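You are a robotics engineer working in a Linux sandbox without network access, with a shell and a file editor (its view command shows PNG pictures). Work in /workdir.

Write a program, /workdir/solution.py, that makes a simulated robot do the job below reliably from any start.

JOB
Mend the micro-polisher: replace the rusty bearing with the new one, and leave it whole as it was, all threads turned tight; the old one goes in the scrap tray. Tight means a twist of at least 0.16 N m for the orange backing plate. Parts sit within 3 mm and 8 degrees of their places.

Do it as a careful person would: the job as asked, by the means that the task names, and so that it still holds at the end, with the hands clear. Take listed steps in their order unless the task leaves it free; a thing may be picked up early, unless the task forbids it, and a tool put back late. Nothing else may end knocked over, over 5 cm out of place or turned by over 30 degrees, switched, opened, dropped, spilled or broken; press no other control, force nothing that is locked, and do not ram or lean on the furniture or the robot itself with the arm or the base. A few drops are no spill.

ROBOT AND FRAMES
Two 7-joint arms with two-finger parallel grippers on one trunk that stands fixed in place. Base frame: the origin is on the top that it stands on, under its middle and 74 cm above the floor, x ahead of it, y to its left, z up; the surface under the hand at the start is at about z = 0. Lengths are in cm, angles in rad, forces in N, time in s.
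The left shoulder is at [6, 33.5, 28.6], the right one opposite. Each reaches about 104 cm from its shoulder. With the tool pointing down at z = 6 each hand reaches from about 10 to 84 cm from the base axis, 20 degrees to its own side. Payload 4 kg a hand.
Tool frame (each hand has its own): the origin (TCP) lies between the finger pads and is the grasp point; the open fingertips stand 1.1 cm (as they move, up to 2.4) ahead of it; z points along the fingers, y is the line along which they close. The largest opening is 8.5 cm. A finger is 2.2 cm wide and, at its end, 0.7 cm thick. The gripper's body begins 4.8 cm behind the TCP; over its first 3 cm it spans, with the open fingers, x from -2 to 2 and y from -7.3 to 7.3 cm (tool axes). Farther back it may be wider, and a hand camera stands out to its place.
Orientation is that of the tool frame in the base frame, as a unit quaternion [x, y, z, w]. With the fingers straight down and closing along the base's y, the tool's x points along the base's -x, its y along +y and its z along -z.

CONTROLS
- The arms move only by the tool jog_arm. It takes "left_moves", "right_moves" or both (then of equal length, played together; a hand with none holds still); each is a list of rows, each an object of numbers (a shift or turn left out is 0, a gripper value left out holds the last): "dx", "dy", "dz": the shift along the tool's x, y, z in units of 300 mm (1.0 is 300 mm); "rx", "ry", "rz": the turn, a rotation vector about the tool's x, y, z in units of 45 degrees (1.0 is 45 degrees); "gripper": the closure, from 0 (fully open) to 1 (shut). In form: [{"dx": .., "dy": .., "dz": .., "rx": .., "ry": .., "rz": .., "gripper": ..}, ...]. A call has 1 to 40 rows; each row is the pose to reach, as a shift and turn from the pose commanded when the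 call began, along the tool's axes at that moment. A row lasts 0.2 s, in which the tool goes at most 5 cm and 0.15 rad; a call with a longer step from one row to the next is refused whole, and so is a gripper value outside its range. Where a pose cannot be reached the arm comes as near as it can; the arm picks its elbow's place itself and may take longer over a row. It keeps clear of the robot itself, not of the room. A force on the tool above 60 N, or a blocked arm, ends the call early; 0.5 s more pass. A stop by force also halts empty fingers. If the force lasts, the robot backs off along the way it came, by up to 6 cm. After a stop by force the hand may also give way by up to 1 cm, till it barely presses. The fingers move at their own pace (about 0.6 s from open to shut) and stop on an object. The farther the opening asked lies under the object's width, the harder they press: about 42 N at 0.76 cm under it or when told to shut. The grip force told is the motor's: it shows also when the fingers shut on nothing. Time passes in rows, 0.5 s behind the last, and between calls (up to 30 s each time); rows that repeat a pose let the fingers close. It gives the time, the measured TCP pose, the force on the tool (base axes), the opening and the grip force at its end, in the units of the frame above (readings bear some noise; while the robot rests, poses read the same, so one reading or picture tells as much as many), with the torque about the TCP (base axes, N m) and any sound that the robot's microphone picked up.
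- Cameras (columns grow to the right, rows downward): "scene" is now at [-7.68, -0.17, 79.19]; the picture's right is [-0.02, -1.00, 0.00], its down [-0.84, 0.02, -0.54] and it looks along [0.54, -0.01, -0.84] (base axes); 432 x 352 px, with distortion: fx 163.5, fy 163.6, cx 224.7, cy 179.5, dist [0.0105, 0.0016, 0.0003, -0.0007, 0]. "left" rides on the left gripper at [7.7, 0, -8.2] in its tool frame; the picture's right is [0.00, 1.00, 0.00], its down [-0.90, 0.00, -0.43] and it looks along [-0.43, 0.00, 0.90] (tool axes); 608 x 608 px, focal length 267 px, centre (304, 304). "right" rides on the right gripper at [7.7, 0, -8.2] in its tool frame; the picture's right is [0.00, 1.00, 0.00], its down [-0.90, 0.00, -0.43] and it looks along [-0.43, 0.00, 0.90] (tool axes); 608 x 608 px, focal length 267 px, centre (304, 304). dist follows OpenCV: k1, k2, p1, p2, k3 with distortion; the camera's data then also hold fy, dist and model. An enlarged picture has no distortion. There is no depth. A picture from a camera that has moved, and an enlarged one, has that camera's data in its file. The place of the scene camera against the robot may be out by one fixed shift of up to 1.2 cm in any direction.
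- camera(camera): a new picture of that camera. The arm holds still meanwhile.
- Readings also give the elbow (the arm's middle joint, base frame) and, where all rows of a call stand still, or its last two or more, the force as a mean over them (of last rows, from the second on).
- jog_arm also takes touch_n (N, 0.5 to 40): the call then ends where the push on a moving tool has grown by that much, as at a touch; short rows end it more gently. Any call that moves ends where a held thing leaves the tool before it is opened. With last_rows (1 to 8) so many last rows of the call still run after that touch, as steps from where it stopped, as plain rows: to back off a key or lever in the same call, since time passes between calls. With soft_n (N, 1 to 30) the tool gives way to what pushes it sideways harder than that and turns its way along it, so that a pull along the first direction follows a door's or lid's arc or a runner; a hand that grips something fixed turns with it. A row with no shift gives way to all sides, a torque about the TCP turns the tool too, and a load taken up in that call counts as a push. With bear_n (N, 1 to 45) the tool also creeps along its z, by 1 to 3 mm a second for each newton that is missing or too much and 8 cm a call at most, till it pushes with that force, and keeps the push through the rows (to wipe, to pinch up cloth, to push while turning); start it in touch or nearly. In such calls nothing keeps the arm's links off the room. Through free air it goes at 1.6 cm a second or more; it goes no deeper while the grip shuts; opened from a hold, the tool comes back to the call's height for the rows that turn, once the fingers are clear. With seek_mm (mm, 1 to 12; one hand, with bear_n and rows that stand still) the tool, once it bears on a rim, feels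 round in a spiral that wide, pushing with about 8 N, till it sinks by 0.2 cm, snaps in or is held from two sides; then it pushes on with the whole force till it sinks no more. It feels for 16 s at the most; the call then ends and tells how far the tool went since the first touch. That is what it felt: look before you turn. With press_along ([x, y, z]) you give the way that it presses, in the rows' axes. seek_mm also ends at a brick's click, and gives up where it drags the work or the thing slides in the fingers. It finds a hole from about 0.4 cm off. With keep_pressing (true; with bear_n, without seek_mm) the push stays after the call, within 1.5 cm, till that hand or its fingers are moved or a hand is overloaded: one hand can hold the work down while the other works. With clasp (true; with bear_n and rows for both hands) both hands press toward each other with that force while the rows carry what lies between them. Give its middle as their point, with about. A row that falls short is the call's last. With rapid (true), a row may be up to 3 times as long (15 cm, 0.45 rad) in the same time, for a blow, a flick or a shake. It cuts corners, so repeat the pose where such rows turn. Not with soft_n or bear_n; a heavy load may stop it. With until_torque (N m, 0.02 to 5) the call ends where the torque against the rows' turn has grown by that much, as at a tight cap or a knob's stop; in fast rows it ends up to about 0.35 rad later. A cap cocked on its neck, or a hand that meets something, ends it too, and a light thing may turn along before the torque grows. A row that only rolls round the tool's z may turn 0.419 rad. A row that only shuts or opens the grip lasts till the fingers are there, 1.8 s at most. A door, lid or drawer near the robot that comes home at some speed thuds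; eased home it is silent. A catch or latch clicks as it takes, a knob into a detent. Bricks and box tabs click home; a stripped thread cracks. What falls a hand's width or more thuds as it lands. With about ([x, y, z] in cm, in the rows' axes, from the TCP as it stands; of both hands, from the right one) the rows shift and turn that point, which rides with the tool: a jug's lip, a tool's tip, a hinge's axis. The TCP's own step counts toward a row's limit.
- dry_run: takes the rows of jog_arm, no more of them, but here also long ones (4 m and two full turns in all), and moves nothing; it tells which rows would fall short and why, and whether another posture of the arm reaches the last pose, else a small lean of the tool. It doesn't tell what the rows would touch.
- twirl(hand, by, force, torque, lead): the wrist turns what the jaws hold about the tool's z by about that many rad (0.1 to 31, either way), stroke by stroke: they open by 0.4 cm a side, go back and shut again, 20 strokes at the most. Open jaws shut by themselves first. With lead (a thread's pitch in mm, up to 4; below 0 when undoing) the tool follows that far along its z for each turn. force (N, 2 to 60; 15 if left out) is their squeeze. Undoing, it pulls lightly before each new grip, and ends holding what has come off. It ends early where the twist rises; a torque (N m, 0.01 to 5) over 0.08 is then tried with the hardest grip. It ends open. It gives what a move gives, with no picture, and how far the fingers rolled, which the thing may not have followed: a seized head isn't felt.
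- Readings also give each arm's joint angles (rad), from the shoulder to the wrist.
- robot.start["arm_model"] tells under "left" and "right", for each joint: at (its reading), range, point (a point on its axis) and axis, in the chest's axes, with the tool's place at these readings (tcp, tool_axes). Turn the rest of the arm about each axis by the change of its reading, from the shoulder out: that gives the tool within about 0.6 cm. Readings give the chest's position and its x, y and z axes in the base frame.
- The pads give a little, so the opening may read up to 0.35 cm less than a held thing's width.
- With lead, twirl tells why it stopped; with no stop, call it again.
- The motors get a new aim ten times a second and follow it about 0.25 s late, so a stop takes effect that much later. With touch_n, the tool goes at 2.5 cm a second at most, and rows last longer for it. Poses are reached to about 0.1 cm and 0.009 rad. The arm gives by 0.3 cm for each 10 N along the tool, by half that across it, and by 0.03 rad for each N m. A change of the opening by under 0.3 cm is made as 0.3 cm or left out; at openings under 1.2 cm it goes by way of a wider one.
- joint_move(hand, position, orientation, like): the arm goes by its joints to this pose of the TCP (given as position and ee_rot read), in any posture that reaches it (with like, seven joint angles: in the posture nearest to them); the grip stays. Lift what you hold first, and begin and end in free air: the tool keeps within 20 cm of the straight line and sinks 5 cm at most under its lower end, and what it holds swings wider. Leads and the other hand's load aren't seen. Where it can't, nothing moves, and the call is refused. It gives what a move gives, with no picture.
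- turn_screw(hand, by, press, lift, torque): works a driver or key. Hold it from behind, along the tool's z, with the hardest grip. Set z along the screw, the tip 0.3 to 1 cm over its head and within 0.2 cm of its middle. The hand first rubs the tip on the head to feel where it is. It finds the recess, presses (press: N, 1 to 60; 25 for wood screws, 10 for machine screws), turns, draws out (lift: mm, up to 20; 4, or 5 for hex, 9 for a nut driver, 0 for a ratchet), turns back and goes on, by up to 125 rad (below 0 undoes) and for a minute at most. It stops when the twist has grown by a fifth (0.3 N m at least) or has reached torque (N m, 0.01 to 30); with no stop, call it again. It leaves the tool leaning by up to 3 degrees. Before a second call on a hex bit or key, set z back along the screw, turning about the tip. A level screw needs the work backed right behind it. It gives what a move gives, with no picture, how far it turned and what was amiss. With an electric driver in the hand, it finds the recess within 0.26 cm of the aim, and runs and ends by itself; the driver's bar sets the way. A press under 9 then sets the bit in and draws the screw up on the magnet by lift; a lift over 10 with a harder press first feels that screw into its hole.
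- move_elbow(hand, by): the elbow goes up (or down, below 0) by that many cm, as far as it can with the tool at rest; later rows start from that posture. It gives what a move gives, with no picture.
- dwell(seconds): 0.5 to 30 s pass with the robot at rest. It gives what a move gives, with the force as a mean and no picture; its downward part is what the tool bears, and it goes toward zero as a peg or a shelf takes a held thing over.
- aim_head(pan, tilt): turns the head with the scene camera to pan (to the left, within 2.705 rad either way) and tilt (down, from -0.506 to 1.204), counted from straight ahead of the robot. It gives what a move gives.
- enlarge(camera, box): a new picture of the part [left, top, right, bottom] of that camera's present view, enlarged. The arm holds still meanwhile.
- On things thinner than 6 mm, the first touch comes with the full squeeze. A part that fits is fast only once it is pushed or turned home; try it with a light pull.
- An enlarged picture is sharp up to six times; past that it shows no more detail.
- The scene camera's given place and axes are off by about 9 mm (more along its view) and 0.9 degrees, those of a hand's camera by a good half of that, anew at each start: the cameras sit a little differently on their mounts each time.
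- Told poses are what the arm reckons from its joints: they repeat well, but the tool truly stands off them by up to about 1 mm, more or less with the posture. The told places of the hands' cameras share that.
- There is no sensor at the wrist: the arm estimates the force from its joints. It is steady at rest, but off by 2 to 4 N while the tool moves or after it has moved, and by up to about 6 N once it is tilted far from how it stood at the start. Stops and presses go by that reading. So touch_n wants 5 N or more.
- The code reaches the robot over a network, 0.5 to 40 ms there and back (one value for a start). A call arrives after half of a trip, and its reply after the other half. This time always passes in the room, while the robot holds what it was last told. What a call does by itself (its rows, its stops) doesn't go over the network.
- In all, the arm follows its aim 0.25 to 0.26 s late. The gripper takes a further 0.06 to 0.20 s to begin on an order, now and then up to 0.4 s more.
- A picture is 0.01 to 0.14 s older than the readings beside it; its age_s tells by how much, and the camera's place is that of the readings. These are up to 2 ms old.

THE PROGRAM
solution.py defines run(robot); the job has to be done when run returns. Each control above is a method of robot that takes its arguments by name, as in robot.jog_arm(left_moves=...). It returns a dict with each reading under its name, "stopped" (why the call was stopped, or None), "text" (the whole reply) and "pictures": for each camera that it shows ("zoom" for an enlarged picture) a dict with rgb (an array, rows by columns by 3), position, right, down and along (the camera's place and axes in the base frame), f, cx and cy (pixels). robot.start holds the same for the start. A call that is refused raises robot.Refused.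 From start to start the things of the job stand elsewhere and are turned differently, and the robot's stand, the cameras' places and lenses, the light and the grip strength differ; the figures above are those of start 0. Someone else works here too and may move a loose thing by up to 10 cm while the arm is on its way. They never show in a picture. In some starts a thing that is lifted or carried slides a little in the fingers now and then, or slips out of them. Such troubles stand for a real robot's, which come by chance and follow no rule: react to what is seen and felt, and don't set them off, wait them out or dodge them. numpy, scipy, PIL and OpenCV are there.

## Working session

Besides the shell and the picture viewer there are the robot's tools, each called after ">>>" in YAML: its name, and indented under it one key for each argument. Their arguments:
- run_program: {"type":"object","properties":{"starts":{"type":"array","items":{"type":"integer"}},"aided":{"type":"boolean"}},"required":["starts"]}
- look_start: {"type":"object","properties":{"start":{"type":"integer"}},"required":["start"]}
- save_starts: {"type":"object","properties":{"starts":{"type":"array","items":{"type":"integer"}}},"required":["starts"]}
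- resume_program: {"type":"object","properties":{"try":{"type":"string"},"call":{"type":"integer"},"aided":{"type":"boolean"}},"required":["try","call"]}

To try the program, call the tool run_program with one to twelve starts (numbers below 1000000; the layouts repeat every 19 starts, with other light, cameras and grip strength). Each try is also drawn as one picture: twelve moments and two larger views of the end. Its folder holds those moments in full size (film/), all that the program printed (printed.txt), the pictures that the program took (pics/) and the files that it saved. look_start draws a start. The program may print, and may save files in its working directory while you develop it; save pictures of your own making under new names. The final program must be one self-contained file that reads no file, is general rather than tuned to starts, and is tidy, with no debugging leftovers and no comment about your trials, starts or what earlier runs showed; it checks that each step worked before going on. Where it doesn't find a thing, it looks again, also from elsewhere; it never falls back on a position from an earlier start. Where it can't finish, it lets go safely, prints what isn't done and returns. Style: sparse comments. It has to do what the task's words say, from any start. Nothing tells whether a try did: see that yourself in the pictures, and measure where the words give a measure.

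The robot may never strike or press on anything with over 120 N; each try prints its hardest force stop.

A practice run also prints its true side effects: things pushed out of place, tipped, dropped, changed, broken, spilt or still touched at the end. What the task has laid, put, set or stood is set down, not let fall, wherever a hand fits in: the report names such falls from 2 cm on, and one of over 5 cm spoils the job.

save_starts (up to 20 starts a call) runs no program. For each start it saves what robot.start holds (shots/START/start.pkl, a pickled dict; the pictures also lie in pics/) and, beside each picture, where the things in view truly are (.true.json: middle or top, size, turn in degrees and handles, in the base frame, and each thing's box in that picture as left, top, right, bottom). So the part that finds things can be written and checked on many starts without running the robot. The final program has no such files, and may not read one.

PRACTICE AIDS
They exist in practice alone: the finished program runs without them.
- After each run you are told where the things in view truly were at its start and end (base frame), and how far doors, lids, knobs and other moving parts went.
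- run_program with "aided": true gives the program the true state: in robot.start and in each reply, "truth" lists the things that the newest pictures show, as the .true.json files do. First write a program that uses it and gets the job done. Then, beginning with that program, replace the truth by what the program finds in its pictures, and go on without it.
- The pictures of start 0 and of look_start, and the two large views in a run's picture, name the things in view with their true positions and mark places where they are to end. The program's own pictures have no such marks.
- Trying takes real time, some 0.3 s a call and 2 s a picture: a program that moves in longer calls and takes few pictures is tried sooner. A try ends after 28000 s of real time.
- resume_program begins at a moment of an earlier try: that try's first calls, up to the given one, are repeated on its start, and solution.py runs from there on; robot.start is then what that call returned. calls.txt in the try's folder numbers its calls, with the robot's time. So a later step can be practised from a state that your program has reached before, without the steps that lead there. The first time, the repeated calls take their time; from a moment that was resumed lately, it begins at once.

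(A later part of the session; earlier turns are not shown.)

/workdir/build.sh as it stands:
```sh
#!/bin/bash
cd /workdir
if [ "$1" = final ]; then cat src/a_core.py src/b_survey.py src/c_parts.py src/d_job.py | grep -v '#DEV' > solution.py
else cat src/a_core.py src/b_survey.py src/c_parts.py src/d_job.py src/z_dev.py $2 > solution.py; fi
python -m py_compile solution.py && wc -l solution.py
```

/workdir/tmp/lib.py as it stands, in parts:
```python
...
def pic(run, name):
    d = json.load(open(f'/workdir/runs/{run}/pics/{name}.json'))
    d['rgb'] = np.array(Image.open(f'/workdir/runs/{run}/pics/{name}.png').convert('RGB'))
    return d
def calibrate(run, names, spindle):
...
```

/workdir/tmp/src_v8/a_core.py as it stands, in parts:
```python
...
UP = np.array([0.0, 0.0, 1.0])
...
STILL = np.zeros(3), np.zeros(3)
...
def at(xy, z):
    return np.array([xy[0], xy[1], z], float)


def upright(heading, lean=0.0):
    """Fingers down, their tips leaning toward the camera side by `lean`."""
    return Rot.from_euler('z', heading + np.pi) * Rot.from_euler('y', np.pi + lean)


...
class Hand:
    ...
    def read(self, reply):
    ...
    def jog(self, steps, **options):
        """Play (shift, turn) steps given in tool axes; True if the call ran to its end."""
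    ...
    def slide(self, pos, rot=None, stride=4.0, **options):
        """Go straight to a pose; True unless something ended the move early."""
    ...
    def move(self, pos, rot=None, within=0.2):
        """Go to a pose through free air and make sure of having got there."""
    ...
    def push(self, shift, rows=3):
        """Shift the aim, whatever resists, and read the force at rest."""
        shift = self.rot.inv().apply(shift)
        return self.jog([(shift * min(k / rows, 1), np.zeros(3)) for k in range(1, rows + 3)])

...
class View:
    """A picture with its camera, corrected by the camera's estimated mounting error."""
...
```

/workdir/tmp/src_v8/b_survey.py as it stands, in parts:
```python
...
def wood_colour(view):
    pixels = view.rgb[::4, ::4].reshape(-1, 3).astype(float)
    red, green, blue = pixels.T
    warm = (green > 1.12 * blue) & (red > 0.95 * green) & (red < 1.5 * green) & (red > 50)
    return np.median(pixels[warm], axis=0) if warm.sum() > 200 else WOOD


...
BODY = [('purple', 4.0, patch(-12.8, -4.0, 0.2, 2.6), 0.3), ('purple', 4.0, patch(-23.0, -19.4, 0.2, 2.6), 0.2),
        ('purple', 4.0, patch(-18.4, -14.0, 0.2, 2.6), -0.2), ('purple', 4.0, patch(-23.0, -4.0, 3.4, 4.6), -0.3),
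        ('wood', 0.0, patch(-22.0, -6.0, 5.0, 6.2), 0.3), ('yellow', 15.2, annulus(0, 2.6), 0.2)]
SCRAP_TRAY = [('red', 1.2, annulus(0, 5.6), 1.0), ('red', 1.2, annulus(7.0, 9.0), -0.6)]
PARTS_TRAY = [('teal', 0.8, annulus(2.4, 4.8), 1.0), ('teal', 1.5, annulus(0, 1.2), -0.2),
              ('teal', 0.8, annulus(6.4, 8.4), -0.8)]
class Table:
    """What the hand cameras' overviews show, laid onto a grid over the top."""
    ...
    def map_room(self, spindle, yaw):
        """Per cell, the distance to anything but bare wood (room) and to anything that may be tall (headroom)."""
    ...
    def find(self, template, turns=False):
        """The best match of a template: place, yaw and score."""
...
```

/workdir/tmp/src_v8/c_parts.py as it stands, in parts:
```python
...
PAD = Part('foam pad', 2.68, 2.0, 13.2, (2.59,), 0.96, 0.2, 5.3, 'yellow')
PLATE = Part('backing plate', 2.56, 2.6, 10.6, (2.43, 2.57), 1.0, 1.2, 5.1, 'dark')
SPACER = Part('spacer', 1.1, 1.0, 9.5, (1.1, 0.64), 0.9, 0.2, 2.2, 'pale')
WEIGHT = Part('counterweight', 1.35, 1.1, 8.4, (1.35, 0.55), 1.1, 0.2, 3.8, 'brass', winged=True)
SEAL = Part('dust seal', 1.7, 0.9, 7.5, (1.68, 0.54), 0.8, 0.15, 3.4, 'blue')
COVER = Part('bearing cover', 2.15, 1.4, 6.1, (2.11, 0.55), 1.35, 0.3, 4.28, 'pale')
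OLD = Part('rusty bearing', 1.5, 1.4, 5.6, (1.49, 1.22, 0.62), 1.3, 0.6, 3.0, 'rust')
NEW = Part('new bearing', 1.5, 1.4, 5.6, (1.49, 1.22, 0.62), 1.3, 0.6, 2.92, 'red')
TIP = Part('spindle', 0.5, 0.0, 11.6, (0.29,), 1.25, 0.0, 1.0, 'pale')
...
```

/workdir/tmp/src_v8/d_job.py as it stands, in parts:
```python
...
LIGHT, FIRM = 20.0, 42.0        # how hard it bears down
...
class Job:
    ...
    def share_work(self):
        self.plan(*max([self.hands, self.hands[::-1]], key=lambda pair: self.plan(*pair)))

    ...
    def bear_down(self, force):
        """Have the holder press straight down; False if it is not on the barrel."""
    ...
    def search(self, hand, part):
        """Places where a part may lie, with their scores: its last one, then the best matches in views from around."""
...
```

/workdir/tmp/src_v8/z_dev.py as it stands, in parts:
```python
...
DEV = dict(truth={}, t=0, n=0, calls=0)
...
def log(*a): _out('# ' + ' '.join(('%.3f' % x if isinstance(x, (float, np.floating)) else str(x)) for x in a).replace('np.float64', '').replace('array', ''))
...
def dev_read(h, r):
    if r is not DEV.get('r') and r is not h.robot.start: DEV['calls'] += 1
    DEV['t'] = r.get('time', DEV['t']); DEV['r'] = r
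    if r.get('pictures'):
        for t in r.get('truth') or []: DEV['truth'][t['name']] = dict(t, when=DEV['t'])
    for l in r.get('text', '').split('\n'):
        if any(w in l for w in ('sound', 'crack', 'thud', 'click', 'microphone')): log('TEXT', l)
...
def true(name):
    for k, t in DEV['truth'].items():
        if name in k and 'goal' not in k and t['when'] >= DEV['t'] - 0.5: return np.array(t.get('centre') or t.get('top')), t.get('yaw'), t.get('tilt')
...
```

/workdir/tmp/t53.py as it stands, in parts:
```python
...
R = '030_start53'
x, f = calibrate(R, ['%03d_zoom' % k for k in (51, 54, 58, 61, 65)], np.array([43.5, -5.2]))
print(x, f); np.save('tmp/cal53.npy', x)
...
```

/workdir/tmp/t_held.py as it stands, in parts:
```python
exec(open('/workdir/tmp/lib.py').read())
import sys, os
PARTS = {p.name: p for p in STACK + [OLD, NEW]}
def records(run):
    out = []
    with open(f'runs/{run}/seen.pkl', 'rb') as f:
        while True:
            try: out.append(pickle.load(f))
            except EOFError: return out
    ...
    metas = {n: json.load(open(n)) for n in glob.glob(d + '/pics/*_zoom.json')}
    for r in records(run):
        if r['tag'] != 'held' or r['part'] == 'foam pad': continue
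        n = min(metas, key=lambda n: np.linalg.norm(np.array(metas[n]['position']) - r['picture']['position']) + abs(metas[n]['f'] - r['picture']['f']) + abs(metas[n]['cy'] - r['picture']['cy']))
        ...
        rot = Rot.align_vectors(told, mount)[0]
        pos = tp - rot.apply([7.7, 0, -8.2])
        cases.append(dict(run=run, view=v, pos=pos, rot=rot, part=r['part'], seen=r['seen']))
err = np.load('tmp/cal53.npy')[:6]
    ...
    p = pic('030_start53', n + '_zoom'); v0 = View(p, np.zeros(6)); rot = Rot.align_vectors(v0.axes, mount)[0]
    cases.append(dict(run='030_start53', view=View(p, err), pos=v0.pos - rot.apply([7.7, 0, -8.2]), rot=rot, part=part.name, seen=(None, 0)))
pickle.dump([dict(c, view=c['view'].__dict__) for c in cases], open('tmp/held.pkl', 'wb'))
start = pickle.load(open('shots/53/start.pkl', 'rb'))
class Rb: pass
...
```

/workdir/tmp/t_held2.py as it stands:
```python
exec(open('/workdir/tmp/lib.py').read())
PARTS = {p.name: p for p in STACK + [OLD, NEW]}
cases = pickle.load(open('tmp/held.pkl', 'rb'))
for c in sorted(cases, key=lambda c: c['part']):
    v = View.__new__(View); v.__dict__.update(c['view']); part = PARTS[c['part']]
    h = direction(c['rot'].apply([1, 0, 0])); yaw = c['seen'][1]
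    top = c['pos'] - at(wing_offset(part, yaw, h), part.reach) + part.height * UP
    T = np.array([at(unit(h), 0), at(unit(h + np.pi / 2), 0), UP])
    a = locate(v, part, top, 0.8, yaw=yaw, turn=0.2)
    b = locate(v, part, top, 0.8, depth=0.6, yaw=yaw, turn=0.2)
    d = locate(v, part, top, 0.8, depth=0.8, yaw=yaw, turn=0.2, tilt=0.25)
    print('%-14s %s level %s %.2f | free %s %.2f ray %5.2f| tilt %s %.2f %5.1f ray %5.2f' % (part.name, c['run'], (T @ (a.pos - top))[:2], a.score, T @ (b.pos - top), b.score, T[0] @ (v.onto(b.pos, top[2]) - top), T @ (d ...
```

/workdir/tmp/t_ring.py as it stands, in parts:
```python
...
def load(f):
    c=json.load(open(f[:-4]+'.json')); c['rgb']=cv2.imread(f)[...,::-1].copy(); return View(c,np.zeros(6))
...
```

```bash
cd /workdir; python - <<'E'
s=open('tmp/t_held.py').read()
s=s.replace("    for r in records(run):\n","""    lines = open(d + '/log.txt').read().split('\\n')
    hp = {l.split()[2]: np.array(re.search(r'-> \\[(.*?)\\]', lines[i - 1]).group(1).split(), float) for i, l in enumerate(lines) if l.startswith('# held')}
    for r in records(run):
""").replace("pos = tp - rot.apply([7.7, 0, -8.2])\n","pos = hp[str(r['call'])]\n").replace("import sys, os","import sys, os, re").replace("v0.pos - rot.apply([7.7, 0, -8.2])","v0.pos - rot.apply([7.7, -0.03, -8.13])")
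open('tmp/t_held.py','w').write(s)
E
python tmp/t_held.py >/dev/null; python tmp/t_held2.py
```

```text
backing plate  026_start24 level [ 0.03 -0.01] 0.51 | free [ 0.11 -0.02  0.1 ] 0.64 ray  0.01| tilt [ 0.11 -0.02  0.1 ] 0.64   0.0 ray  0.01
backing plate  026_start29 level [0.07 0.02] 0.64 | free [0.07 0.02 0.  ] 0.64 ray  0.07| tilt [0.07 0.02 0.  ] 0.65   0.8 ray  0.07
backing plate  026_start37 level [0.06 0.02] 0.70 | free [0.06 0.02 0.  ] 0.70 ray  0.06| tilt [0.06 0.02 0.  ] 0.70   0.0 ray  0.06
backing plate  027_start47 level [-0.05  0.09] 0.33 | free [0.26 0.02 0.55] 0.62 ray -0.19| tilt [0.22 0.01 0.5 ] 0.63   0.8 ray -0.18
backing plate  027_start51 level [-0.09  0.01] 0.45 | free [-0.    0.    0.18] 0.59 ray -0.17| tilt [-0.04 -0.01  0.12] 0.62   1.0 ray -0.15
backing plate  028_start42 level [0.04 0.01] 0.56 | free [0.09 0.02 0.06] 0.61 ray  0.03| tilt [0.09 0.02 0.06] 0.61   0.0 ray  0.03
backing plate  028_start45 level [-0.03  0.01] 0.63 | free [0.01 0.   0.06] 0.67 ray -0.04| tilt [0.01 0.   0.06] 0.67   0.0 ray -0.04
backing plate  029_start46 level [-0.13  0.03] 0.56 | free [-0.06  0.02  0.1 ] 0.66 ray -0.14| tilt [-0.08  0.02  0.06] 0.67   0.8 ray -0.13
backing plate  029_start50 level [-0.11 -0.01] 0.60 | free [-0.07 -0.01  0.06] 0.64 ray -0.12| tilt [-0.07 -0.01  0.06] 0.64   0.0 ray -0.12
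backing plate  029_start59 level [-0.03 -0.03] 0.54 | free [ 0.01 -0.02  0.06] 0.61 ray -0.05| tilt [-0.03 -0.03  0.01] 0.61   0.8 ray -0.04
backing plate  029_start63 level [-0.02 -0.01] 0.48 | free [ 0.06 -0.01  0.17] 0.63 ray -0.08| tilt [ 0.03 -0.    0.12] 0.64   0.8 ray -0.07
bearing cover  026_start24 level [-0.02 -0.01] 0.63 | free [ 0.02 -0.01  0.05] 0.64 ray -0.02| tilt [ 0.02 -0.01  0.05] 0.64  -0.8 ray -0.02
bearing cover  026_start29 level [-0.16  0.02] 0.62 | free [-0.16  0.02  0.  ] 0.62 ray -0.16| tilt [-0.13  0.02  0.05] 0.64  -0.8 ray -0.17
bearing cover  026_start37 level [-0.01  0.03] 0.61 | free [-0.01  0.03  0.  ] 0.61 ray -0.01| tilt [0.02 0.03 0.05] 0.61  -0.8 ray -0.02
bearing cover  027_start47 level [-0.32  0.07] 0.28 | free [0.16 0.01 0.5 ] 0.60 ray -0.23| tilt [0.2  0.01 0.56] 0.61  -1.0 ray -0.24
bearing cover  027_start51 level [-0.12  0.  ] 0.59 | free [-0.09  0.    0.05] 0.60 ray -0.13| tilt [-0.05  0.    0.09] 0.62  -0.8 ray -0.13
bearing cover  028_start40 level [-0.07 -0.02] 0.48 | free [-0.07 -0.02  0.  ] 0.48 ray -0.07| tilt [ 0.03 -0.02  0.05] 0.48   1.0 ray -0.01
bearing cover  028_start42 level [-0.07  0.02] 0.59 | free [-0.07  0.02  0.  ] 0.59 ray -0.07| tilt [-0.03  0.02  0.05] 0.59  -0.8 ray -0.08
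bearing cover  028_start45 level [-0.07 -0.  ] 0.58 | free [-0.15  0.01 -0.1 ] 0.62 ray -0.07| tilt [-0.11  0.01 -0.06] 0.63  -0.8 ray -0.07
bearing cover  029_start46 level [-0.18  0.02] 0.63 | free [-0.14  0.02  0.05] 0.63 ray -0.18| tilt [-0.14  0.02  0.05] 0.64  -0.8 ray -0.18
bearing cover  029_start50 level [-0.05 -0.01] 0.63 | free [ 0.   -0.01  0.05] 0.63 ray -0.03| tilt [-0.02 -0.01  0.  ] 0.65   1.0 ray -0.02
bearing cover  029_start59 level [ 0.17 -0.02] 0.41 | free [ 0.03 -0.02 -0.1 ] 0.46 ray  0.12| tilt [ 0.08 -0.03 -0.06] 0.47  -0.8 ray  0.13
bearing cover  029_start63 level [-0.06 -0.01] 0.64 | free [-0.09 -0.01 -0.05] 0.64 ray -0.05| tilt [-0.02 -0.01  0.  ] 0.66   1.8 ray -0.02
bearing cover  030_start53 level [-0.07  0.01] 0.62 | free [-0.07  0.01  0.  ] 0.62 ray -0.07| tilt [-0.07  0.01  0.  ] 0.63  -0.8 ray -0.07
counterweight  026_start24 level [-0.02 -0.04] 0.63 | free [-0.02 -0.04  0.  ] 0.63 ray -0.02| tilt [-0.03 -0.04 -0.02] 0.64   1.1 ray -0.01
counterweight  026_start29 level [-0.02 -0.02] 0.59 | free [-0.11 -0.01 -0.12] 0.67 ray -0.01| tilt [-0.11 -0.01 -0.12] 0.68  -0.8 ray -0.01
counterweight  026_start37 level [ 0.01 -0.  ] 0.52 | free [-0.11  0.02 -0.17] 0.60 ray  0.02| tilt [-0.11  0.02 -0.17] 0.60  -0.0 ray  0.02
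counterweight  027_start47 level [-0.22  0.01] 0.44 | free [ 0.02 -0.    0.33] 0.56 ray -0.23| tilt [ 0.06 -0.01  0.38] 0.56  -0.8 ray -0.23
counterweight  027_start51 level [-0.12 -0.03] 0.59 | free [-0.12 -0.03  0.01] 0.59 ray -0.12| tilt [-0.11 -0.03  0.02] 0.59   0.6 ray -0.13
counterweight  028_start40 level [ 0.07 -0.05] 0.39 | free [-0.12 -0.01 -0.23] 0.54 ray  0.06| tilt [-0.12 -0.01 -0.23] 0.54   0.0 ray  0.06
counterweight  028_start42 level [-0.   -0.01] 0.54 | free [-0.06 -0.01 -0.06] 0.56 ray -0.01| tilt [-0.04 -0.01 -0.04] 0.56  -0.2 ray -0.01
counterweight  028_start45 level [ 0.02 -0.02] 0.54 | free [-0.07 -0.01 -0.12] 0.58 ray  0.03| tilt [-0.07 -0.01 -0.12] 0.58   0.8 ray  0.03
counterweight  029_start46 level [-0.1   0.04] 0.64 | free [-0.03  0.05  0.1 ] 0.64 ray -0.10| tilt [-0.11  0.04 -0.01] 0.65   1.0 ray -0.10
counterweight  029_start50 level [-0.06  0.02] 0.60 | free [-0.1   0.01 -0.05] 0.60 ray -0.06| tilt [-0.13  0.01 -0.09] 0.60   0.8 ray -0.06
counterweight  029_start59 level [-0.08 -0.04] 0.54 | free [-0.12 -0.05 -0.05] 0.54 ray -0.08| tilt [-0.08 -0.04  0.  ] 0.54  -0.8 ray -0.08
counterweight  029_start63 level [-0.08  0.03] 0.57 | free [-0.01  0.04  0.1 ] 0.60 ray -0.09| tilt [0.02 0.04 0.15] 0.60  -0.8 ray -0.09
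dust seal      026_start24 level [-0.05 -0.01] 0.58 | free [-0.02 -0.01  0.05] 0.58 ray -0.06| tilt [-0.17 -0.01 -0.09] 0.59  -1.0 ray -0.09
dust seal      026_start29 level [0.02 0.  ] 0.52 | free [ 0.02  0.   -0.01] 0.51 ray  0.03| tilt [-0.02 -0.   -0.01] 0.54  -2.0 ray -0.01
dust seal      026_start37 level [0.1  0.02] 0.56 | free [0.1  0.02 0.  ] 0.56 ray  0.10| tilt [ 0.07  0.02 -0.05] 0.57   0.8 ray  0.10
dust seal      027_start47 level [-0.18  0.01] 0.44 | free [0.02 0.01 0.27] 0.56 ray -0.18| tilt [0.1  0.   0.38] 0.58  -1.8 ray -0.18
dust seal      027_start51 level [ 0.01 -0.  ] 0.51 | free [-0.19  0.   -0.22] 0.53 ray -0.01| tilt [-0.07  0.   -0.07] 0.55  -1.8 ray -0.02
dust seal      028_start40 level [-0.03 -0.02] 0.49 | free [ 0.02 -0.02  0.06] 0.50 ray -0.03| tilt [-0.02 -0.01  0.08] 0.51  -2.1 ray -0.08
dust seal      028_start42 level [0.07 0.01] 0.55 | free [-0.08  0.01 -0.12] 0.55 ray  0.03| tilt [ 0.01  0.01 -0.02] 0.58  -1.8 ray  0.02
dust seal      028_start45 level [0.05 0.02] 0.60 | free [0.07 0.01 0.05] 0.60 ray  0.04| tilt [0.   0.02 0.  ] 0.62  -1.8 ray  0.00
dust seal      029_start46 level [-0.09  0.02] 0.52 | free [-0.01  0.01  0.1 ] 0.56 ray -0.09| tilt [-0.04  0.01  0.05] 0.56   1.0 ray -0.08
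dust seal      029_start50 level [-0.02 -0.01] 0.54 | free [ 0.02 -0.01  0.05] 0.55 ray -0.02| tilt [-0.1  -0.01 -0.11] 0.56   2.0 ray -0.01
dust seal      029_start59 level [ 0.04 -0.03] 0.46 | free [ 0.13 -0.03  0.08] 0.49 ray  0.06| tilt [ 0.05 -0.03  0.04] 0.51  -1.8 ray  0.02
dust seal      029_start63 level [ 0.05 -0.  ] 0.59 | free [ 0.05 -0.    0.  ] 0.59 ray  0.05| tilt [ 0.01 -0.   -0.05] 0.60   0.8 ray  0.04
dust seal      030_start53 level [-0.37  0.02] 0.44 | free [-0.26  0.02  0.13] 0.50 ray -0.38| tilt [-0.09  0.01  0.33] 0.54  -1.8 ray -0.38
new bearing    026_start24 level [-0.08  0.01] 0.61 | free [ 0.01 -0.01  0.1 ] 0.65 ray -0.08| tilt [ 0.01 -0.01  0.1 ] 0.65   0.0 ray -0.08
new bearing    026_start29 level [0.01 0.01] 0.55 | free [0.05 0.01 0.06] 0.56 ray  0.01| tilt [0.07 0.02 0.09] 0.58   1.0 ray -0.01
new bearing    026_start37 level [0.03 0.02] 0.54 | free [0.07 0.02 0.06] 0.56 ray  0.03| tilt [0.09 0.03 0.1 ] 0.56   0.8 ray  0.02
new bearing    027_start47 level [0.01 0.01] 0.53 | free [0.3  0.01 0.38] 0.58 ray  0.03| tilt [0.24 0.02 0.28] 0.58   0.8 ray  0.03
new bearing    027_start51 level [-0.08  0.02] 0.58 | free [-0.03  0.01  0.06] 0.61 ray -0.08| tilt [-0.03  0.01  0.06] 0.61   0.0 ray -0.08
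new bearing    028_start40 level [ 0.02 -0.02] 0.42 | free [ 0.09 -0.03  0.08] 0.43 ray  0.02| tilt [ 0.02 -0.01  0.04] 0.43  -2.7 ray -0.01
new bearing    028_start42 level [-0.    0.02] 0.51 | free [0.05 0.02 0.06] 0.54 ray -0.00| tilt [0.05 0.02 0.06] 0.54   0.0 ray -0.00
new bearing    028_start44 level [-0.01  0.01] 0.58 | free [ 0.06 -0.    0.1 ] 0.60 ray -0.03| tilt [ 0.02 -0.    0.06] 0.61   0.8 ray -0.02
new bearing    028_start45 level [-0.02  0.02] 0.53 | free [0.01 0.01 0.06] 0.56 ray -0.03| tilt [0.01 0.02 0.06] 0.57   1.0 ray -0.03
new bearing    029_start46 level [-0.08  0.02] 0.57 | free [0.01 0.02 0.15] 0.59 ray -0.10| tilt [0.01 0.02 0.15] 0.59   0.0 ray -0.10
new bearing    029_start50 level [-0.1   0.01] 0.58 | free [-0.02 -0.    0.1 ] 0.60 ray -0.10| tilt [-0.02 -0.    0.1 ] 0.60   0.0 ray -0.10
new bearing    029_start59 level [ 0.03 -0.02] 0.37 | free [ 0.12 -0.01  0.13] 0.41 ray  0.01| tilt [ 0.11 -0.01  0.13] 0.45   1.0 ray  0.00
new bearing    029_start63 level [-0.03  0.  ] 0.61 | free [-0.01  0.    0.05] 0.62 ray -0.04| tilt [-0.03  0.    0.  ] 0.63   1.0 ray -0.03
new bearing    030_start53 level [ 0.02 -0.  ] 0.49 | free [0.08 0.01 0.08] 0.51 ray  0.01| tilt [0.08 0.01 0.08] 0.51   0.0 ray  0.01
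spacer         026_start24 level [-0.05 -0.03] 0.37 | free [-0.03 -0.03  0.03] 0.37 ray -0.05| tilt [-0.72 -0.05 -0.98] 0.40 -10.7 ray  0.09
spacer         026_start29 level [-0.02  0.01] 0.34 | free [-0.53 -0.02 -0.58] 0.38 ray -0.06| tilt [0.01 0.02 0.1 ] 0.38  -4.7 ray -0.08
spacer         026_start37 level [0.05 0.02] 0.38 | free [-0.06  0.02 -0.15] 0.41 ray  0.05| tilt [-0.41  0.03 -0.71] 0.38  -7.8 ray  0.11
spacer         027_start47 level [-0.25  0.01] 0.35 | free [0.17 0.02 0.49] 0.38 ray -0.20| tilt [-0.25  0.01 -0.16] 0.39  -7.8 ray -0.13
spacer         027_start51 level [ 0.01 -0.  ] 0.35 | free [-0.44  0.01 -0.5 ] 0.39 ray -0.03| tilt [-0.42  0.01 -0.62] 0.38  -7.8 ray  0.09
spacer         028_start40 level [ 0.12 -0.03] 0.36 | free [ 0.06 -0.03 -0.09] 0.38 ray  0.13| tilt [ 0.05 -0.03 -0.09] 0.38  -0.3 ray  0.13
spacer         028_start42 level [-0.05  0.01] 0.31 | free [-0.58 -0.01 -0.57] 0.34 ray -0.07| tilt [-0.09  0.06 -0.02] 0.34  -3.3 ray -0.07
spacer         028_start45 level [0.01 0.02] 0.34 | free [-0.43  0.01 -0.54] 0.37 ray -0.03| tilt [-0.41  0.01 -0.65] 0.39  -7.6 ray  0.07
spacer         029_start46 level [-0.02  0.03] 0.37 | free [-0.37  0.04 -0.4 ] 0.41 ray -0.07| tilt [0.04 0.03 0.15] 0.41  -4.7 ray -0.08
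spacer         029_start50 level [-0.03 -0.01] 0.37 | free [-0.44 -0.02 -0.45] 0.40 ray -0.08| tilt [-0.52 -0.02 -0.56] 0.41   1.0 ray -0.08
spacer         029_start59 level [ 0.04 -0.03] 0.35 | free [ 0.08 -0.03  0.05] 0.36 ray  0.04| tilt [ 0.08 -0.03  0.06] 0.37  -0.3 ray  0.03
spacer         029_start63 level [-0.02  0.  ] 0.43 | free [ 0.01 -0.    0.05] 0.43 ray -0.02| tilt [ 0.01 -0.    0.05] 0.43   0.0 ray -0.02Traceback (most recent call last):
  File "/workdir/tmp/t_held.py", line 16, in <module>
    hp = {l.split()[2]: np.array(re.search(r'-> \[(.*?)\]', lines[i - 1]).group(1).split(), float) for i, l in enumerate(lines) if l.startswith('# held')}
                                 ^^^^^^^^^^^^^^^^^^^^^^^^^^^^^^^^^^^^^^^^^^^^^^
AttributeError: 'NoneType' object has no attribute 'group'
```

```bash
cd /workdir; python - <<'E'
s=open('tmp/t_held.py').read()
s=s.replace("re.search(r'-> \\[(.*?)\\]', lines[i - 1])","re.search(r'-> \\[(.*?)\\]', [k for k in lines[i - 9:i] if '->' in k][-1])")
open('tmp/t_held.py','w').write(s)
E
python tmp/t_held.py >/dev/null && python tmp/t_held2.py | sed 's/_start/_/; s/level//; s/free//; s/tilt//' | tr -s ' '
```

```text
backing plate 026_24 [ 0.02 -0.01] 0.58 | [ 0.07 -0.02 0.06] 0.64 ray 0.02| [ 0.07 -0.02 0.06] 0.64 0.0 ray 0.02
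backing plate 026_29 [0.07 0.01] 0.62 | [ 0.03 0.01 -0.05] 0.64 ray 0.07| [-0. 0.01 -0.09] 0.65 0.8 ray 0.08
backing plate 026_37 [0.12 0.09] 0.60 | [ 0.06 0.09 -0.1 ] 0.71 ray 0.14| [ 0.06 0.09 -0.1 ] 0.71 0.0 ray 0.14
backing plate 027_47 [ 0. -0.01] 0.59 | [-0.03 -0. -0.06] 0.62 ray 0.01| [-0.06 -0. -0.1 ] 0.63 0.8 ray 0.02
backing plate 027_51 [-0.1 -0.07] 0.46 | [-0.06 -0.09 0.1 ] 0.59 ray -0.15| [-0.05 -0.09 0.09] 0.63 1.0 ray -0.14
backing plate 028_42 [0.02 0.01] 0.61 | [0.02 0.01 0. ] 0.61 ray 0.02| [0.02 0.01 0. ] 0.61 0.0 ray 0.02
backing plate 028_45 [-0.01 0.02] 0.67 | [-0.01 0.02 0. ] 0.67 ray -0.01| [-0.01 0.02 0. ] 0.67 0.0 ray -0.01
backing plate 029_46 [ 0.01 -0.05] 0.66 | [ 0.01 -0.05 0. ] 0.66 ray 0.01| [-0.02 -0.05 -0.05] 0.66 0.8 ray 0.02
backing plate 029_50 [-0.04 -0.06] 0.64 | [-0.04 -0.06 0. ] 0.64 ray -0.04| [-0.08 -0.06 -0.05] 0.64 0.8 ray -0.04
backing plate 029_59 [-0.02 -0. ] 0.61 | [-0.02 -0. 0. ] 0.61 ray -0.02| [-0.03 0.01 0. ] 0.61 0.8 ray -0.03
backing plate 029_63 [-0.04 -0.07] 0.57 | [ 0.05 -0.09 0.1 ] 0.63 ray -0.04| [ 0.01 -0.08 0.05] 0.64 1.0 ray -0.03
bearing cover 026_24 [0.03 0.02] 0.62 | [-0.01 0.02 -0.06] 0.64 ray 0.04| [ 0.02 0.02 -0.01] 0.65 -0.8 ray 0.03
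bearing cover 026_29 [-0.12 0. ] 0.59 | [-0.17 0. -0.06] 0.62 ray -0.12| [-0.13 0. -0.01] 0.63 -0.8 ray -0.12
bearing cover 026_37 [-0.08 -0.01] 0.61 | [-0.05 -0.01 0.05] 0.61 ray -0.09| [-0.05 -0.01 0.05] 0.61 -0.8 ray -0.09
bearing cover 027_47 [-0. 0.02] 0.58 | [-0.07 0.02 -0.06] 0.60 ray -0.03| [-0.07 0.02 -0.05] 0.61 -1.0 ray -0.03
bearing cover 027_51 [-0.07 0.03] 0.61 | [-0.07 0.03 0. ] 0.61 ray -0.07| [-0.03 0.02 0.05] 0.62 -0.8 ray -0.07
bearing cover 028_40 [-0.1 -0.03] 0.48 | [-0.1 -0.03 0. ] 0.48 ray -0.10| [-0.09 -0.04 0. ] 0.48 -0.8 ray -0.09
bearing cover 028_42 [-0.06 -0. ] 0.57 | [-0.1 -0. -0.05] 0.58 ray -0.06| [-0.06 -0. 0. ] 0.59 -0.8 ray -0.06
bearing cover 028_45 [-0.03 0.03] 0.56 | [-0.14 0.02 -0.1 ] 0.61 ray -0.05| [-0.14 0.03 -0.1 ] 0.63 -0.8 ray -0.05
bearing cover 029_46 [-0.08 0.04] 0.61 | [-0.12 0.04 -0.06] 0.63 ray -0.07| [-0.08 0.04 -0.01] 0.64 -0.8 ray -0.07
bearing cover 029_50 [ 0.03 -0.01] 0.63 | [ 0.02 -0.01 -0.01] 0.63 ray 0.03| [-0.01 -0.01 -0.06] 0.65 1.0 ray 0.04
bearing cover 029_59 [ 0.16 -0.07] 0.40 | [-0.01 -0.08 -0.15] 0.46 ray 0.12| [ 0.03 -0.09 -0.1 ] 0.47 -0.8 ray 0.12
bearing cover 029_63 [ 0.09 -0. ] 0.61 | [-0.05 0. -0.15] 0.64 ray 0.07| [ 0.02 -0. -0.1 ] 0.66 1.8 ray 0.10
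bearing cover 030_53 [-0.01 0.03] 0.56 | [-0.08 0.04 -0.08] 0.62 ray -0.01| [-0.08 0.04 -0.08] 0.63 -0.8 ray -0.01
counterweight 026_24 [ 0.04 -0.05] 0.62 | [ 0. -0.05 -0.05] 0.63 ray 0.04| [-0.12 -0.03 -0.17] 0.64 1.1 ray 0.03
counterweight 026_29 [ 0.02 -0.06] 0.52 | [-0.15 -0.05 -0.23] 0.67 ray 0.03| [-0.11 -0.04 -0.18] 0.68 -0.8 ray 0.03
counterweight 026_37 [-0.06 -0.01] 0.52 | [-0.19 0.01 -0.17] 0.60 ray -0.06| [-0.19 0.01 -0.17] 0.60 0.0 ray -0.06
counterweight 027_47 [-0.08 -0.01] 0.45 | [-0.24 0. -0.23] 0.56 ray -0.07| [-0.27 0.01 -0.27] 0.56 0.8 ray -0.07
counterweight 027_51 [-0.07 0.05] 0.59 | [-0.09 0.05 -0.02] 0.59 ray -0.07| [-0.13 0.05 -0.07] 0.59 0.8 ray -0.07
counterweight 028_40 [ 0.04 -0.07] 0.38 | [-0.18 -0.02 -0.27] 0.54 ray 0.05| [-0.18 -0.02 -0.27] 0.54 0.0 ray 0.05
counterweight 028_42 [ 0.01 -0.03] 0.53 | [-0.12 -0.03 -0.15] 0.56 ray 0.01| [-0.02 -0.03 -0.04] 0.55 -1.0 ray 0.01
counterweight 028_45 [0.06 0.01] 0.52 | [-0.07 0.01 -0.17] 0.58 ray 0.07| [-0.13 0.02 -0.26] 0.58 1.6 ray 0.07
counterweight 029_46 [-0.01 0.07] 0.64 | [-0.01 0.06 -0.01] 0.65 ray -0.00| [-0.08 0.06 -0.1 ] 0.65 0.8 ray -0.00
counterweight 029_50 [0.01 0.03] 0.57 | [-0.05 0.03 -0.08] 0.60 ray 0.01| [-0.12 0.01 -0.17] 0.60 0.8 ray 0.01
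counterweight 029_59 [-0.07 -0.05] 0.51 | [-0.15 -0.06 -0.09] 0.54 ray -0.07| [-0.11 -0.05 -0.05] 0.54 -0.8 ray -0.07
counterweight 029_63 [0.01 0.03] 0.60 | [0.01 0.03 0. ] 0.60 ray 0.01| [0.01 0.03 0. ] 0.60 0.0 ray 0.01
dust seal 026_24 [-0.06 0.02] 0.58 | [-0.03 0.02 0.05] 0.58 ray -0.07| [-0.21 0.02 -0.14] 0.59 -1.0 ray -0.09
dust seal 026_29 [0.05 0.03] 0.47 | [-0.02 0.02 -0.11] 0.51 ray 0.07| [-0.11 0.03 -0.17] 0.54 -1.8 ray 0.03
dust seal 026_37 [ 0.03 -0.01] 0.56 | [ 0.02 -0.01 -0.02] 0.56 ray 0.04| [-0. -0.01 -0.05] 0.57 0.8 ray 0.03
dust seal 027_47 [-0.01 -0. ] 0.53 | [-0.27 -0. -0.33] 0.56 ray -0.02| [-0.2 -0. -0.23] 0.58 -1.8 ray -0.03
dust seal 027_51 [0.1 0.09] 0.48 | [-0.15 0.09 -0.27] 0.53 ray 0.08| [-0.06 0.09 -0.17] 0.54 -1.8 ray 0.08
dust seal 028_40 [-0.03 -0.03] 0.50 | [-0.01 -0.04 0.03] 0.50 ray -0.04| [-0.09 -0.03 -0.02] 0.51 -1.8 ray -0.08
dust seal 028_42 [0.07 0.01] 0.54 | [-0.14 0. -0.22] 0.55 ray 0.05| [-0.02 0.01 -0.07] 0.58 -1.8 ray 0.04
dust seal 028_45 [0.06 0.06] 0.60 | [ 0.06 0.06 -0.01] 0.60 ray 0.06| [-0.02 0.06 -0.07] 0.62 -1.8 ray 0.03
dust seal 029_46 [0.05 0.05] 0.56 | [0.05 0.05 0. ] 0.56 ray 0.05| [ 0.01 0.06 -0.05] 0.56 0.8 ray 0.05
dust seal 029_50 [ 0.05 -0.01] 0.55 | [ 0.04 -0.01 -0.01] 0.55 ray 0.05| [-0.1 -0.01 -0.2 ] 0.56 1.6 ray 0.05
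dust seal 029_59 [ 0.06 -0.06] 0.48 | [ 0.06 -0.06 0. ] 0.48 ray 0.06| [-0.01 -0.06 -0.05] 0.51 -1.8 ray 0.03
dust seal 029_63 [0.18 0.01] 0.55 | [ 0.1 0.01 -0.12] 0.58 ray 0.19| [ 0.07 0.01 -0.18] 0.60 1.0 ray 0.20
dust seal 030_53 [-0.32 0.05] 0.48 | [-0.27 0.05 0.06] 0.50 ray -0.32| [-0.1 0.04 0.25] 0.54 -1.4 ray -0.31
new bearing 026_24 [ 0. -0.04] 0.65 | [ 0. -0.04 0. ] 0.65 ray 0.00| [ 0. -0.04 0. ] 0.65 0.0 ray 0.00
new bearing 026_29 [ 0.02 -0.02] 0.56 | [-0.23 -0.03 -0.28] 0.56 ray 0.00| [-0.29 -0.05 -0.39] 0.57 5.3 ray 0.02
new bearing 026_37 [-0.05 -0.02] 0.53 | [-0.01 -0.02 0.06] 0.56 ray -0.06| [ 0.01 -0.02 0.1 ] 0.56 0.8 ray -0.07
new bearing 027_47 [0.16 0.02] 0.50 | [ 0.02 0.02 -0.23] 0.58 ray 0.19| [ 0.02 0.02 -0.23] 0.58 0.0 ray 0.19
new bearing 027_51 [-0.01 0.05] 0.61 | [-0.01 0.05 0. ] 0.61 ray -0.01| [-0.01 0.05 0. ] 0.61 0.0 ray -0.01
new bearing 028_40 [ 0.02 -0.07] 0.43 | [ 0.02 -0.07 0. ] 0.43 ray 0.02| [-0.05 -0.05 -0.05] 0.44 -2.4 ray -0.01
new bearing 028_42 [0.03 0.01] 0.54 | [0.04 0.01 0.01] 0.54 ray 0.03| [0.04 0.01 0.01] 0.54 0.0 ray 0.03
new bearing 028_44 [ 0.02 -0.09] 0.61 | [ 0. -0.09 -0.02] 0.60 ray 0.02| [ 0. -0.09 -0.02] 0.61 0.8 ray 0.02
new bearing 028_45 [-0. 0.04] 0.56 | [-0. 0.04 0.01] 0.56 ray -0.01| [-0.03 0.04 -0.04] 0.57 1.0 ray -0.00
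new bearing 029_46 [0.06 0.05] 0.59 | [0.08 0.05 0.03] 0.59 ray 0.06| [0.08 0.05 0.03] 0.59 0.0 ray 0.06
new bearing 029_50 [-0.01 -0. ] 0.59 | [0.03 0. 0.05] 0.60 ray -0.01| [0.03 0. 0.05] 0.60 0.0 ray -0.01
new bearing 029_59 [-0.01 -0.04] 0.40 | [ 0.06 -0.04 0.08] 0.41 ray -0.01| [ 0.02 -0.04 0.04] 0.45 1.0 ray -0.01
new bearing 029_63 [ 0.09 -0.01] 0.63 | [ 0.08 -0.01 -0.02] 0.63 ray 0.09| [ 0.07 -0.01 -0.03] 0.63 0.2 ray 0.09
new bearing 030_53 [0.07 0.03] 0.51 | [0.07 0.03 0. ] 0.51 ray 0.07| [0.07 0.03 0. ] 0.51 0.0 ray 0.07
spacer 026_24 [-0.03 -0.04] 0.36 | [-0.09 -0.04 -0.07] 0.37 ray -0.03| [-0.74 -0.06 -1.03] 0.40 -10.7 ray 0.11
spacer 026_29 [0.01 0.01] 0.34 | [-0.54 -0.02 -0.63] 0.38 ray -0.03| [0.01 0.02 0.06] 0.37 -4.7 ray -0.04
spacer 026_37 [-0.01 0.05] 0.37 | [-0.14 0.05 -0.2 ] 0.41 ray 0.01| [-0.1 0.05 -0.15] 0.41 -0.4 ray 0.01
spacer 027_47 [-0.03 -0.01] 0.36 | [-0.07 -0.01 -0.07] 0.37 ray -0.02| [-0.49 -0.01 -0.73] 0.39 -7.8 ray 0.04
spacer 027_51 [0.06 0.09] 0.32 | [-0.45 0.09 -0.58] 0.39 ray 0.03| [-0.66 0.09 -1.1 ] 0.39 -10.9 ray 0.22
spacer 028_40 [ 0.11 -0.06] 0.33 | [-0.02 -0.05 -0.17] 0.38 ray 0.12| [-0.52 -0.02 -0.9 ] 0.38 -8.6 ray 0.20
spacer 028_42 [-0.05 0.03] 0.31 | [-0.63 -0. -0.63] 0.34 ray -0.07| [-0.13 0.07 -0.06] 0.34 -3.3 ray -0.07
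spacer 028_45 [0.06 0.05] 0.33 | [-0.44 0.04 -0.63] 0.37 ray 0.03| [-0.68 0.03 -1.22] 0.40 -11.5 ray 0.22
spacer 029_46 [0.09 0.07] 0.41 | [0.09 0.07 0. ] 0.41 ray 0.09| [-0.4 0.08 -0.58] 0.43 1.4 ray 0.03
spacer 029_50 [0.02 0. ] 0.38 | [-0.42 -0.02 -0.51] 0.40 ray -0.02| [-0.02 -0.01 0. ] 0.40 -3.9 ray -0.02
spacer 029_59 [ 0.03 -0.04] 0.36 | [-0.01 -0.04 -0.05] 0.36 ray 0.03| [ 0.02 -0.04 0. ] 0.37 -1.1 ray 0.02
spacer 029_63 [0.08 0.01] 0.43 | [ 0.04 0.02 -0.05] 0.44 ray 0.08| [ 0.01 0.02 -0.09] 0.44 0.5 ray 0.08
```

```bash
cd /workdir; cat > tmp/x_job53.py <<'E'

import json
from PIL import Image
def _pic(name):
    d = json.load(open(f'/workdir/runs/030_start53/pics/{name}.json'))
    d['rgb'] = np.array(Image.open(f'/workdir/runs/030_start53/pics/{name}.png').convert('RGB'))
    return d
def make_job(robot):
    start, now = pickle.load(open('/workdir/shots/53/start.pkl', 'rb')), robot.start
    class Proxy:
        def __getattr__(s, k): return start if k == 'start' else getattr(robot, k)
    job = DEV['job'] = Job(Proxy())
    for h in job.hands:
        h.read(now); h.aim = h.pos, h.rot
    state = pickle.load(open('/workdir/tmp/state53.pkl', 'rb'))
    job.table = Table.__new__(Table); job.table.room, job.table.headroom = state.pop('room')
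    for h, wood, error in zip(job.hands, state.pop('wood'), state.pop('error')):
        h.wood, h.camera_error, h.calibrated = wood, error, True
    job.__dict__.update(state)
    job.spindle, job.holding, job.fitted = np.array([43.6, -5.55]), True, [TIP, NEW, COVER]
    job.anchor = job.spindle
    job.lying = {WEIGHT: np.array([53.7, -20.45]), SPACER: np.array([35., -17]), PLATE: np.array([49., 5]), PAD: np.array([44., -17]), OLD: np.array([27.9, -14])}
    job.worker.held = SEAL
    job.worker.aim = job.worker.pos, upright(job.heading)
    return job
def show(job, tag):
    h = job.worker
    r = h.robot.enlarge(camera='right', box=[184, 260, 424, 500]); dev_read(h, r)
    log('STATE', tag, 'seal', true('seal'), 'cover', true('cover'))
E
cat > tmp/mkstate.py <<'E'
exec(open('/workdir/tmp/lib.py').read())
R = '030_start53'
class Rb: start = pickle.load(open('shots/53/start.pkl', 'rb'))
job = Job(Rb)
views = [View(pic(R, n), np.zeros(6)) for n in ('000_left', '000_right', '007_left', '008_right', '011_left', '012_right')]
t = Table(views); (job.spindle, job.yaw, _), (job.scrap, _, _), (tray, _, _) = t.find(BODY, turns=True), t.find(SCRAP_TRAY), t.find(PARTS_TRAY)
job.table, job.lying[NEW] = t, tray; t.map_room(job.spindle, job.yaw)
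job.share_work(); print(job.worker.name, job.heading, job.tilts, job.yaw)
errors = [calibrate(R, ['%03d_zoom' % k for k in ks], np.array([43.5, -5.2]))[0][:6] for ks in ((24, 28, 31, 35, 38), (51, 54, 58, 61, 65))]
pickle.dump(dict(room=(t.room, t.headroom), wood=[wood_colour(v) for v in views[-2:]], error=errors, yaw=job.yaw, scrap=job.scrap, heading=job.heading, tilts=job.tilts, holder_arm=job.holder_arm), open('tmp/state53.pkl', 'wb'))
E
python tmp/mkstate.py
cat > tmp/x_e1.py <<'E'
def run(robot):
    job = make_job(robot); h = job.worker
    home = h.pos.copy()
    job.bear_down(FIRM)
    for name, tries in (('push', [dict(bear_n=12), dict(bear_n=18)]), ('seek', [dict(bear_n=14, seek_mm=4), dict(bear_n=24)])):
        h.slide(at(home, 10.0), stride=0.2, touch_n=5)
        show(job, name + ' touch')
        job.bear_down(FIRM)
        for o in tries:
            h.jog([STILL] * 6, **o)
            log(DEV['r']['text'].split('\n')[-1])
            show(job, str(o))
        if name == 'push':
            h.push(2.5 * UP, 8); h.move(home, within=0.08)
E
cat tmp/x_job53.py tmp/x_e1.py > tmp/x.py; ./build.sh dev tmp/x.py
```

```text
right 0.5618146928204135 (0.45, 0.0) -0.7381853071795863
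1508 solution.py
```

>>> resume_program:
  try: "030_start53"
  call: 387
  aided: true

```text
start 53: the program ran to its end; ended at 678 s after 29 calls; force stops 0; side effects: spot polisher is still touched; spot cover is still touched; spot seal is still touched; picture: runs/034_start53/film.png
truly, at the start (base frame, cm): micro-polisher middle [36.2, 1.4, 5.8], turned -42.0 degrees; new bearing middle [61.4, -6.4, 1.1], turned 29.0 degrees; bearing cover middle [43.5, -5.2, 6.8], turned -42.0 degrees; blue dust seal middle [43.5, -5.2, 8.0], turned -42.0 degrees; brass counterweight middle [43.8, -5.5, 9.0], turned -42.0 degrees; white spacer middle [43.5, -5.2, 10.0], turned -42.0 degrees; orange backing plate middle [43.5, -5.2, 11.9], turned -42.0 degrees; yellow foam pad middle [43.5, -5.2, 14.2], turned -42.0 degrees; scrap tray top [65.1, 10.3, 0.4], turned -7.0 degrees; polisher leaflet middle [48.4, 30.4, 13.3], turned 4.0 degrees; scrap tray middle [65.1, 10.3, 1.2], turned -7.0 degrees; teal parts tray middle [61.4, -6.4, 0.6], turned 29.0 degrees; garage door section middle [51.1, 57.6, 42.7], turned to -0.0 degrees (shut 0.0, open 95.0)
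truly, at the end (base frame, cm): micro-polisher middle [36.3, 1.1, 5.8], turned -42.0 degrees; bearing cover middle [43.6, -5.5, 6.8], turned -43.0 degrees; blue dust seal middle [43.6, -5.5, 8.3], turned -42.0 degrees; brass counterweight middle [54.1, -20.8, 0.6], turned -42.0 degrees; white spacer middle [35.0, -17.0, 0.5], turned -42.0 degrees; orange backing plate middle [49.0, 5.0, 1.3], turned -40.0 degrees; yellow foam pad middle [44.0, -17.0, 1.0], turned -42.0 degrees; rusty bearing middle [27.9, -14.0, 0.7], turned -43.0 degrees; scrap tray top [65.1, 10.3, 0.4], turned -7.0 degrees; teal parts tray middle [61.4, -6.4, 0.6], turned 29.0 degrees; scrap tray middle [65.1, 10.3, 1.2], turned -7.0 degrees; polisher leaflet middle [48.4, 30.4, 13.3], turned 4.0 degrees
truly, parts that move: garage door section turns from 0 (shut) to 95 (open) degrees: -0 at the start, -0 to -0 on the way, -0 at the end
```

```bash
cd /workdir; cut -c1-260 runs/034_start53/log.txt
```

```text
   2 l 634 n3 -> [37.35  0.32  7.57] h2.44 j7 -2.19 el [12  8 62] F[-0.4  0.3  0.2] T0.07 op 2.28/0 
   3 l 636 n5 -> [37.37  0.28  7.5 ] h2.44 j7 -2.20 el [12  7 61] F[-3.9  2.8 19.5] T0.07 op 2.36/2 
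   4 l 637 n5 -> [37.37  0.29  7.47] h2.44 j7 -2.21 el [12  7 61] F[-5.4  6.2 35.2] T0.07 op 2.44/5 
   5 l 638 n5 -> [37.37  0.31  7.46] h2.44 j7 -2.22 el [12  7 61] F[-4.9  5.6 41.3] T0.06 op 2.48/7 
   6 l 640 n5 -> [37.36  0.31  7.45] h2.45 j7 -2.22 el [12  7 61] F[-3.1  4.  40.7] T0.06 op 2.48/6 
   7 r 643 n20 touch=5 -> [43.9  -5.35 13.62] h0.56 j7 -0.19 el [ 26 -23  64] F[-1.9 -2.2  0. ] T-0.21 op 3.28/45 row 11 (right hand): TOUCH by as much as was  | z7.50 F3
# STATE push touch seal (([43.8, -5.3, 12. ]), -42.0, 0) cover (([43.6, -5.5,  6.8]), -44.0, 0)
   9 l 644 n3 -> [37.33  0.34  7.5 ] h2.45 j7 -2.22 el [12  7 61] F[-1.8  1.2  3. ] T0.16 op 2.32/1 
  10 l 645 n5 -> [37.36  0.34  7.45] h2.45 j7 -2.24 el [12  6 61] F[-5.9  4.9 25.9] T0.15 op 2.40/4 
  11 l 647 n5 -> [37.37  0.36  7.44] h2.45 j7 -2.24 el [12  6 60] F[-6.5  5.9 36.3] T0.13 op 2.44/6 
  12 l 648 n5 -> [37.36  0.36  7.44] h2.45 j7 -2.25 el [12  6 60] F[-3.8  4.9 37. ] T0.13 op 2.44/6 
  13 l 650 n5 -> [37.36  0.37  7.43] h2.45 j7 -2.26 el [12  6 60] F[-4.3  4.2 41. ] T0.11 op 2.48/6 
  14 r 651 n6 bear_=12 -> [43.86 -5.36 13.58] h0.56 j7 -0.19 el [ 26 -23  64] F[-5.  -4.  10.9] T-0.15 op 3.28/45  | z7.43 F41
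# head pan, tilt: [-0.059, 0.986]
# STATE {'bear_n': 12} seal (([43.8, -5.4, 11.9]), -42.0, 0) cover (([43.6, -5.5,  6.8]), -43.0, 0)
  16 r 653 n6 bear_=18 -> [43.83 -5.4  13.46] h0.56 j7 -0.19 el [ 26 -23  64] F[-6.4 -5.2 17. ] T-0.15 op 3.28/45  | z7.43 F41
# head pan, tilt: [-0.059, 0.986]
# STATE {'bear_n': 18} seal (([43.7, -5.4, 11.8]), -42.0, 2) cover (([43.6, -5.5,  6.8]), -43.0, 0)
  18 r 656 n10 -> [43.88 -5.34 15.09] h0.57 j7 -0.17 el [ 26 -23  64] F[-1.1 -0.8 -0.5] T-0.08 op 3.28/44  | z7.43 F41
  19 r 656 n1 -> [43.98 -5.38 15.25] h0.57 j7 -0.17 el [ 26 -23  64] F[-1.  -0.9 -0.6] T-0.18 op 3.28/45  | z7.43 F41
  20 r 659 n20 touch=5 -> [43.92 -5.43 13.47] h0.57 j7 -0.18 el [ 26 -23  64] F[-1.1 -1.  -0.6] T0.01 op 3.28/45 row 12 (right hand): TOUCH by as much as was  | z7.49 F3
# STATE seek touch seal (([43.8, -5.4, 11.9]), -42.0, 3) cover (([43.6, -5.5,  6.8]), -43.0, 0)
  22 l 660 n3 -> [37.34  0.38  7.49] h2.46 j7 -2.26 el [12  6 60] F[-1.8  1.2  2.9] T0.12 op 2.32/1 
  23 l 662 n5 -> [37.37  0.37  7.44] h2.46 j7 -2.27 el [12  6 60] F[-5.5  5.6 26.3] T0.13 op 2.40/4 
  24 l 663 n5 -> [37.38  0.39  7.42] h2.46 j7 -2.28 el [12  5 60] F[-5.8  5.8 34.5] T0.08 op 2.44/5 
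  25 l 665 n5 -> [37.37  0.4   7.41] h2.46 j7 -2.29 el [12  5 59] F[-3.9  5.4 39.2] T0.09 op 2.48/6 
  26 l 666 n5 -> [37.37  0.41  7.4 ] h2.46 j7 -2.29 el [12  5 59] F[-2.5  4.1 40.6] T0.09 op 2.48/6 
  27 r 676 n6 bear_=14 seek_=4 -> [43.68 -5.5   9.9 ] h0.57 j7 -0.19 el [ 28 -22  63] F[ 0.1 -2.7  0.2] T-0.03 op 3.28/45 row 6 (right hand): it sank and bears again,  | z7.47 F4
# stopped in row 6 (right hand): it sank and bears again, or is held from two sides; the commanded pose is now the measured one
# STATE {'bear_n': 14, 'seek_mm': 4} seal (([43.6, -5.5,  8.3]), -42.0, 3) cover (([43.6, -5.5,  6.8]), -43.0, 0)
  29 r 678 n6 bear_=24 -> [43.68 -5.49  9.89] h0.57 j7 -0.19 el [ 28 -22  63] F[-6.1 -7.6 24. ] T-0.01 op 3.28/45  | z7.46 F3
# head pan, tilt: [-0.059, 0.986]
# STATE {'bear_n': 24} seal (([43.6, -5.5,  8.3]), -42.0, 3) cover (([43.6, -5.5,  6.8]), -43.0, 0)
```

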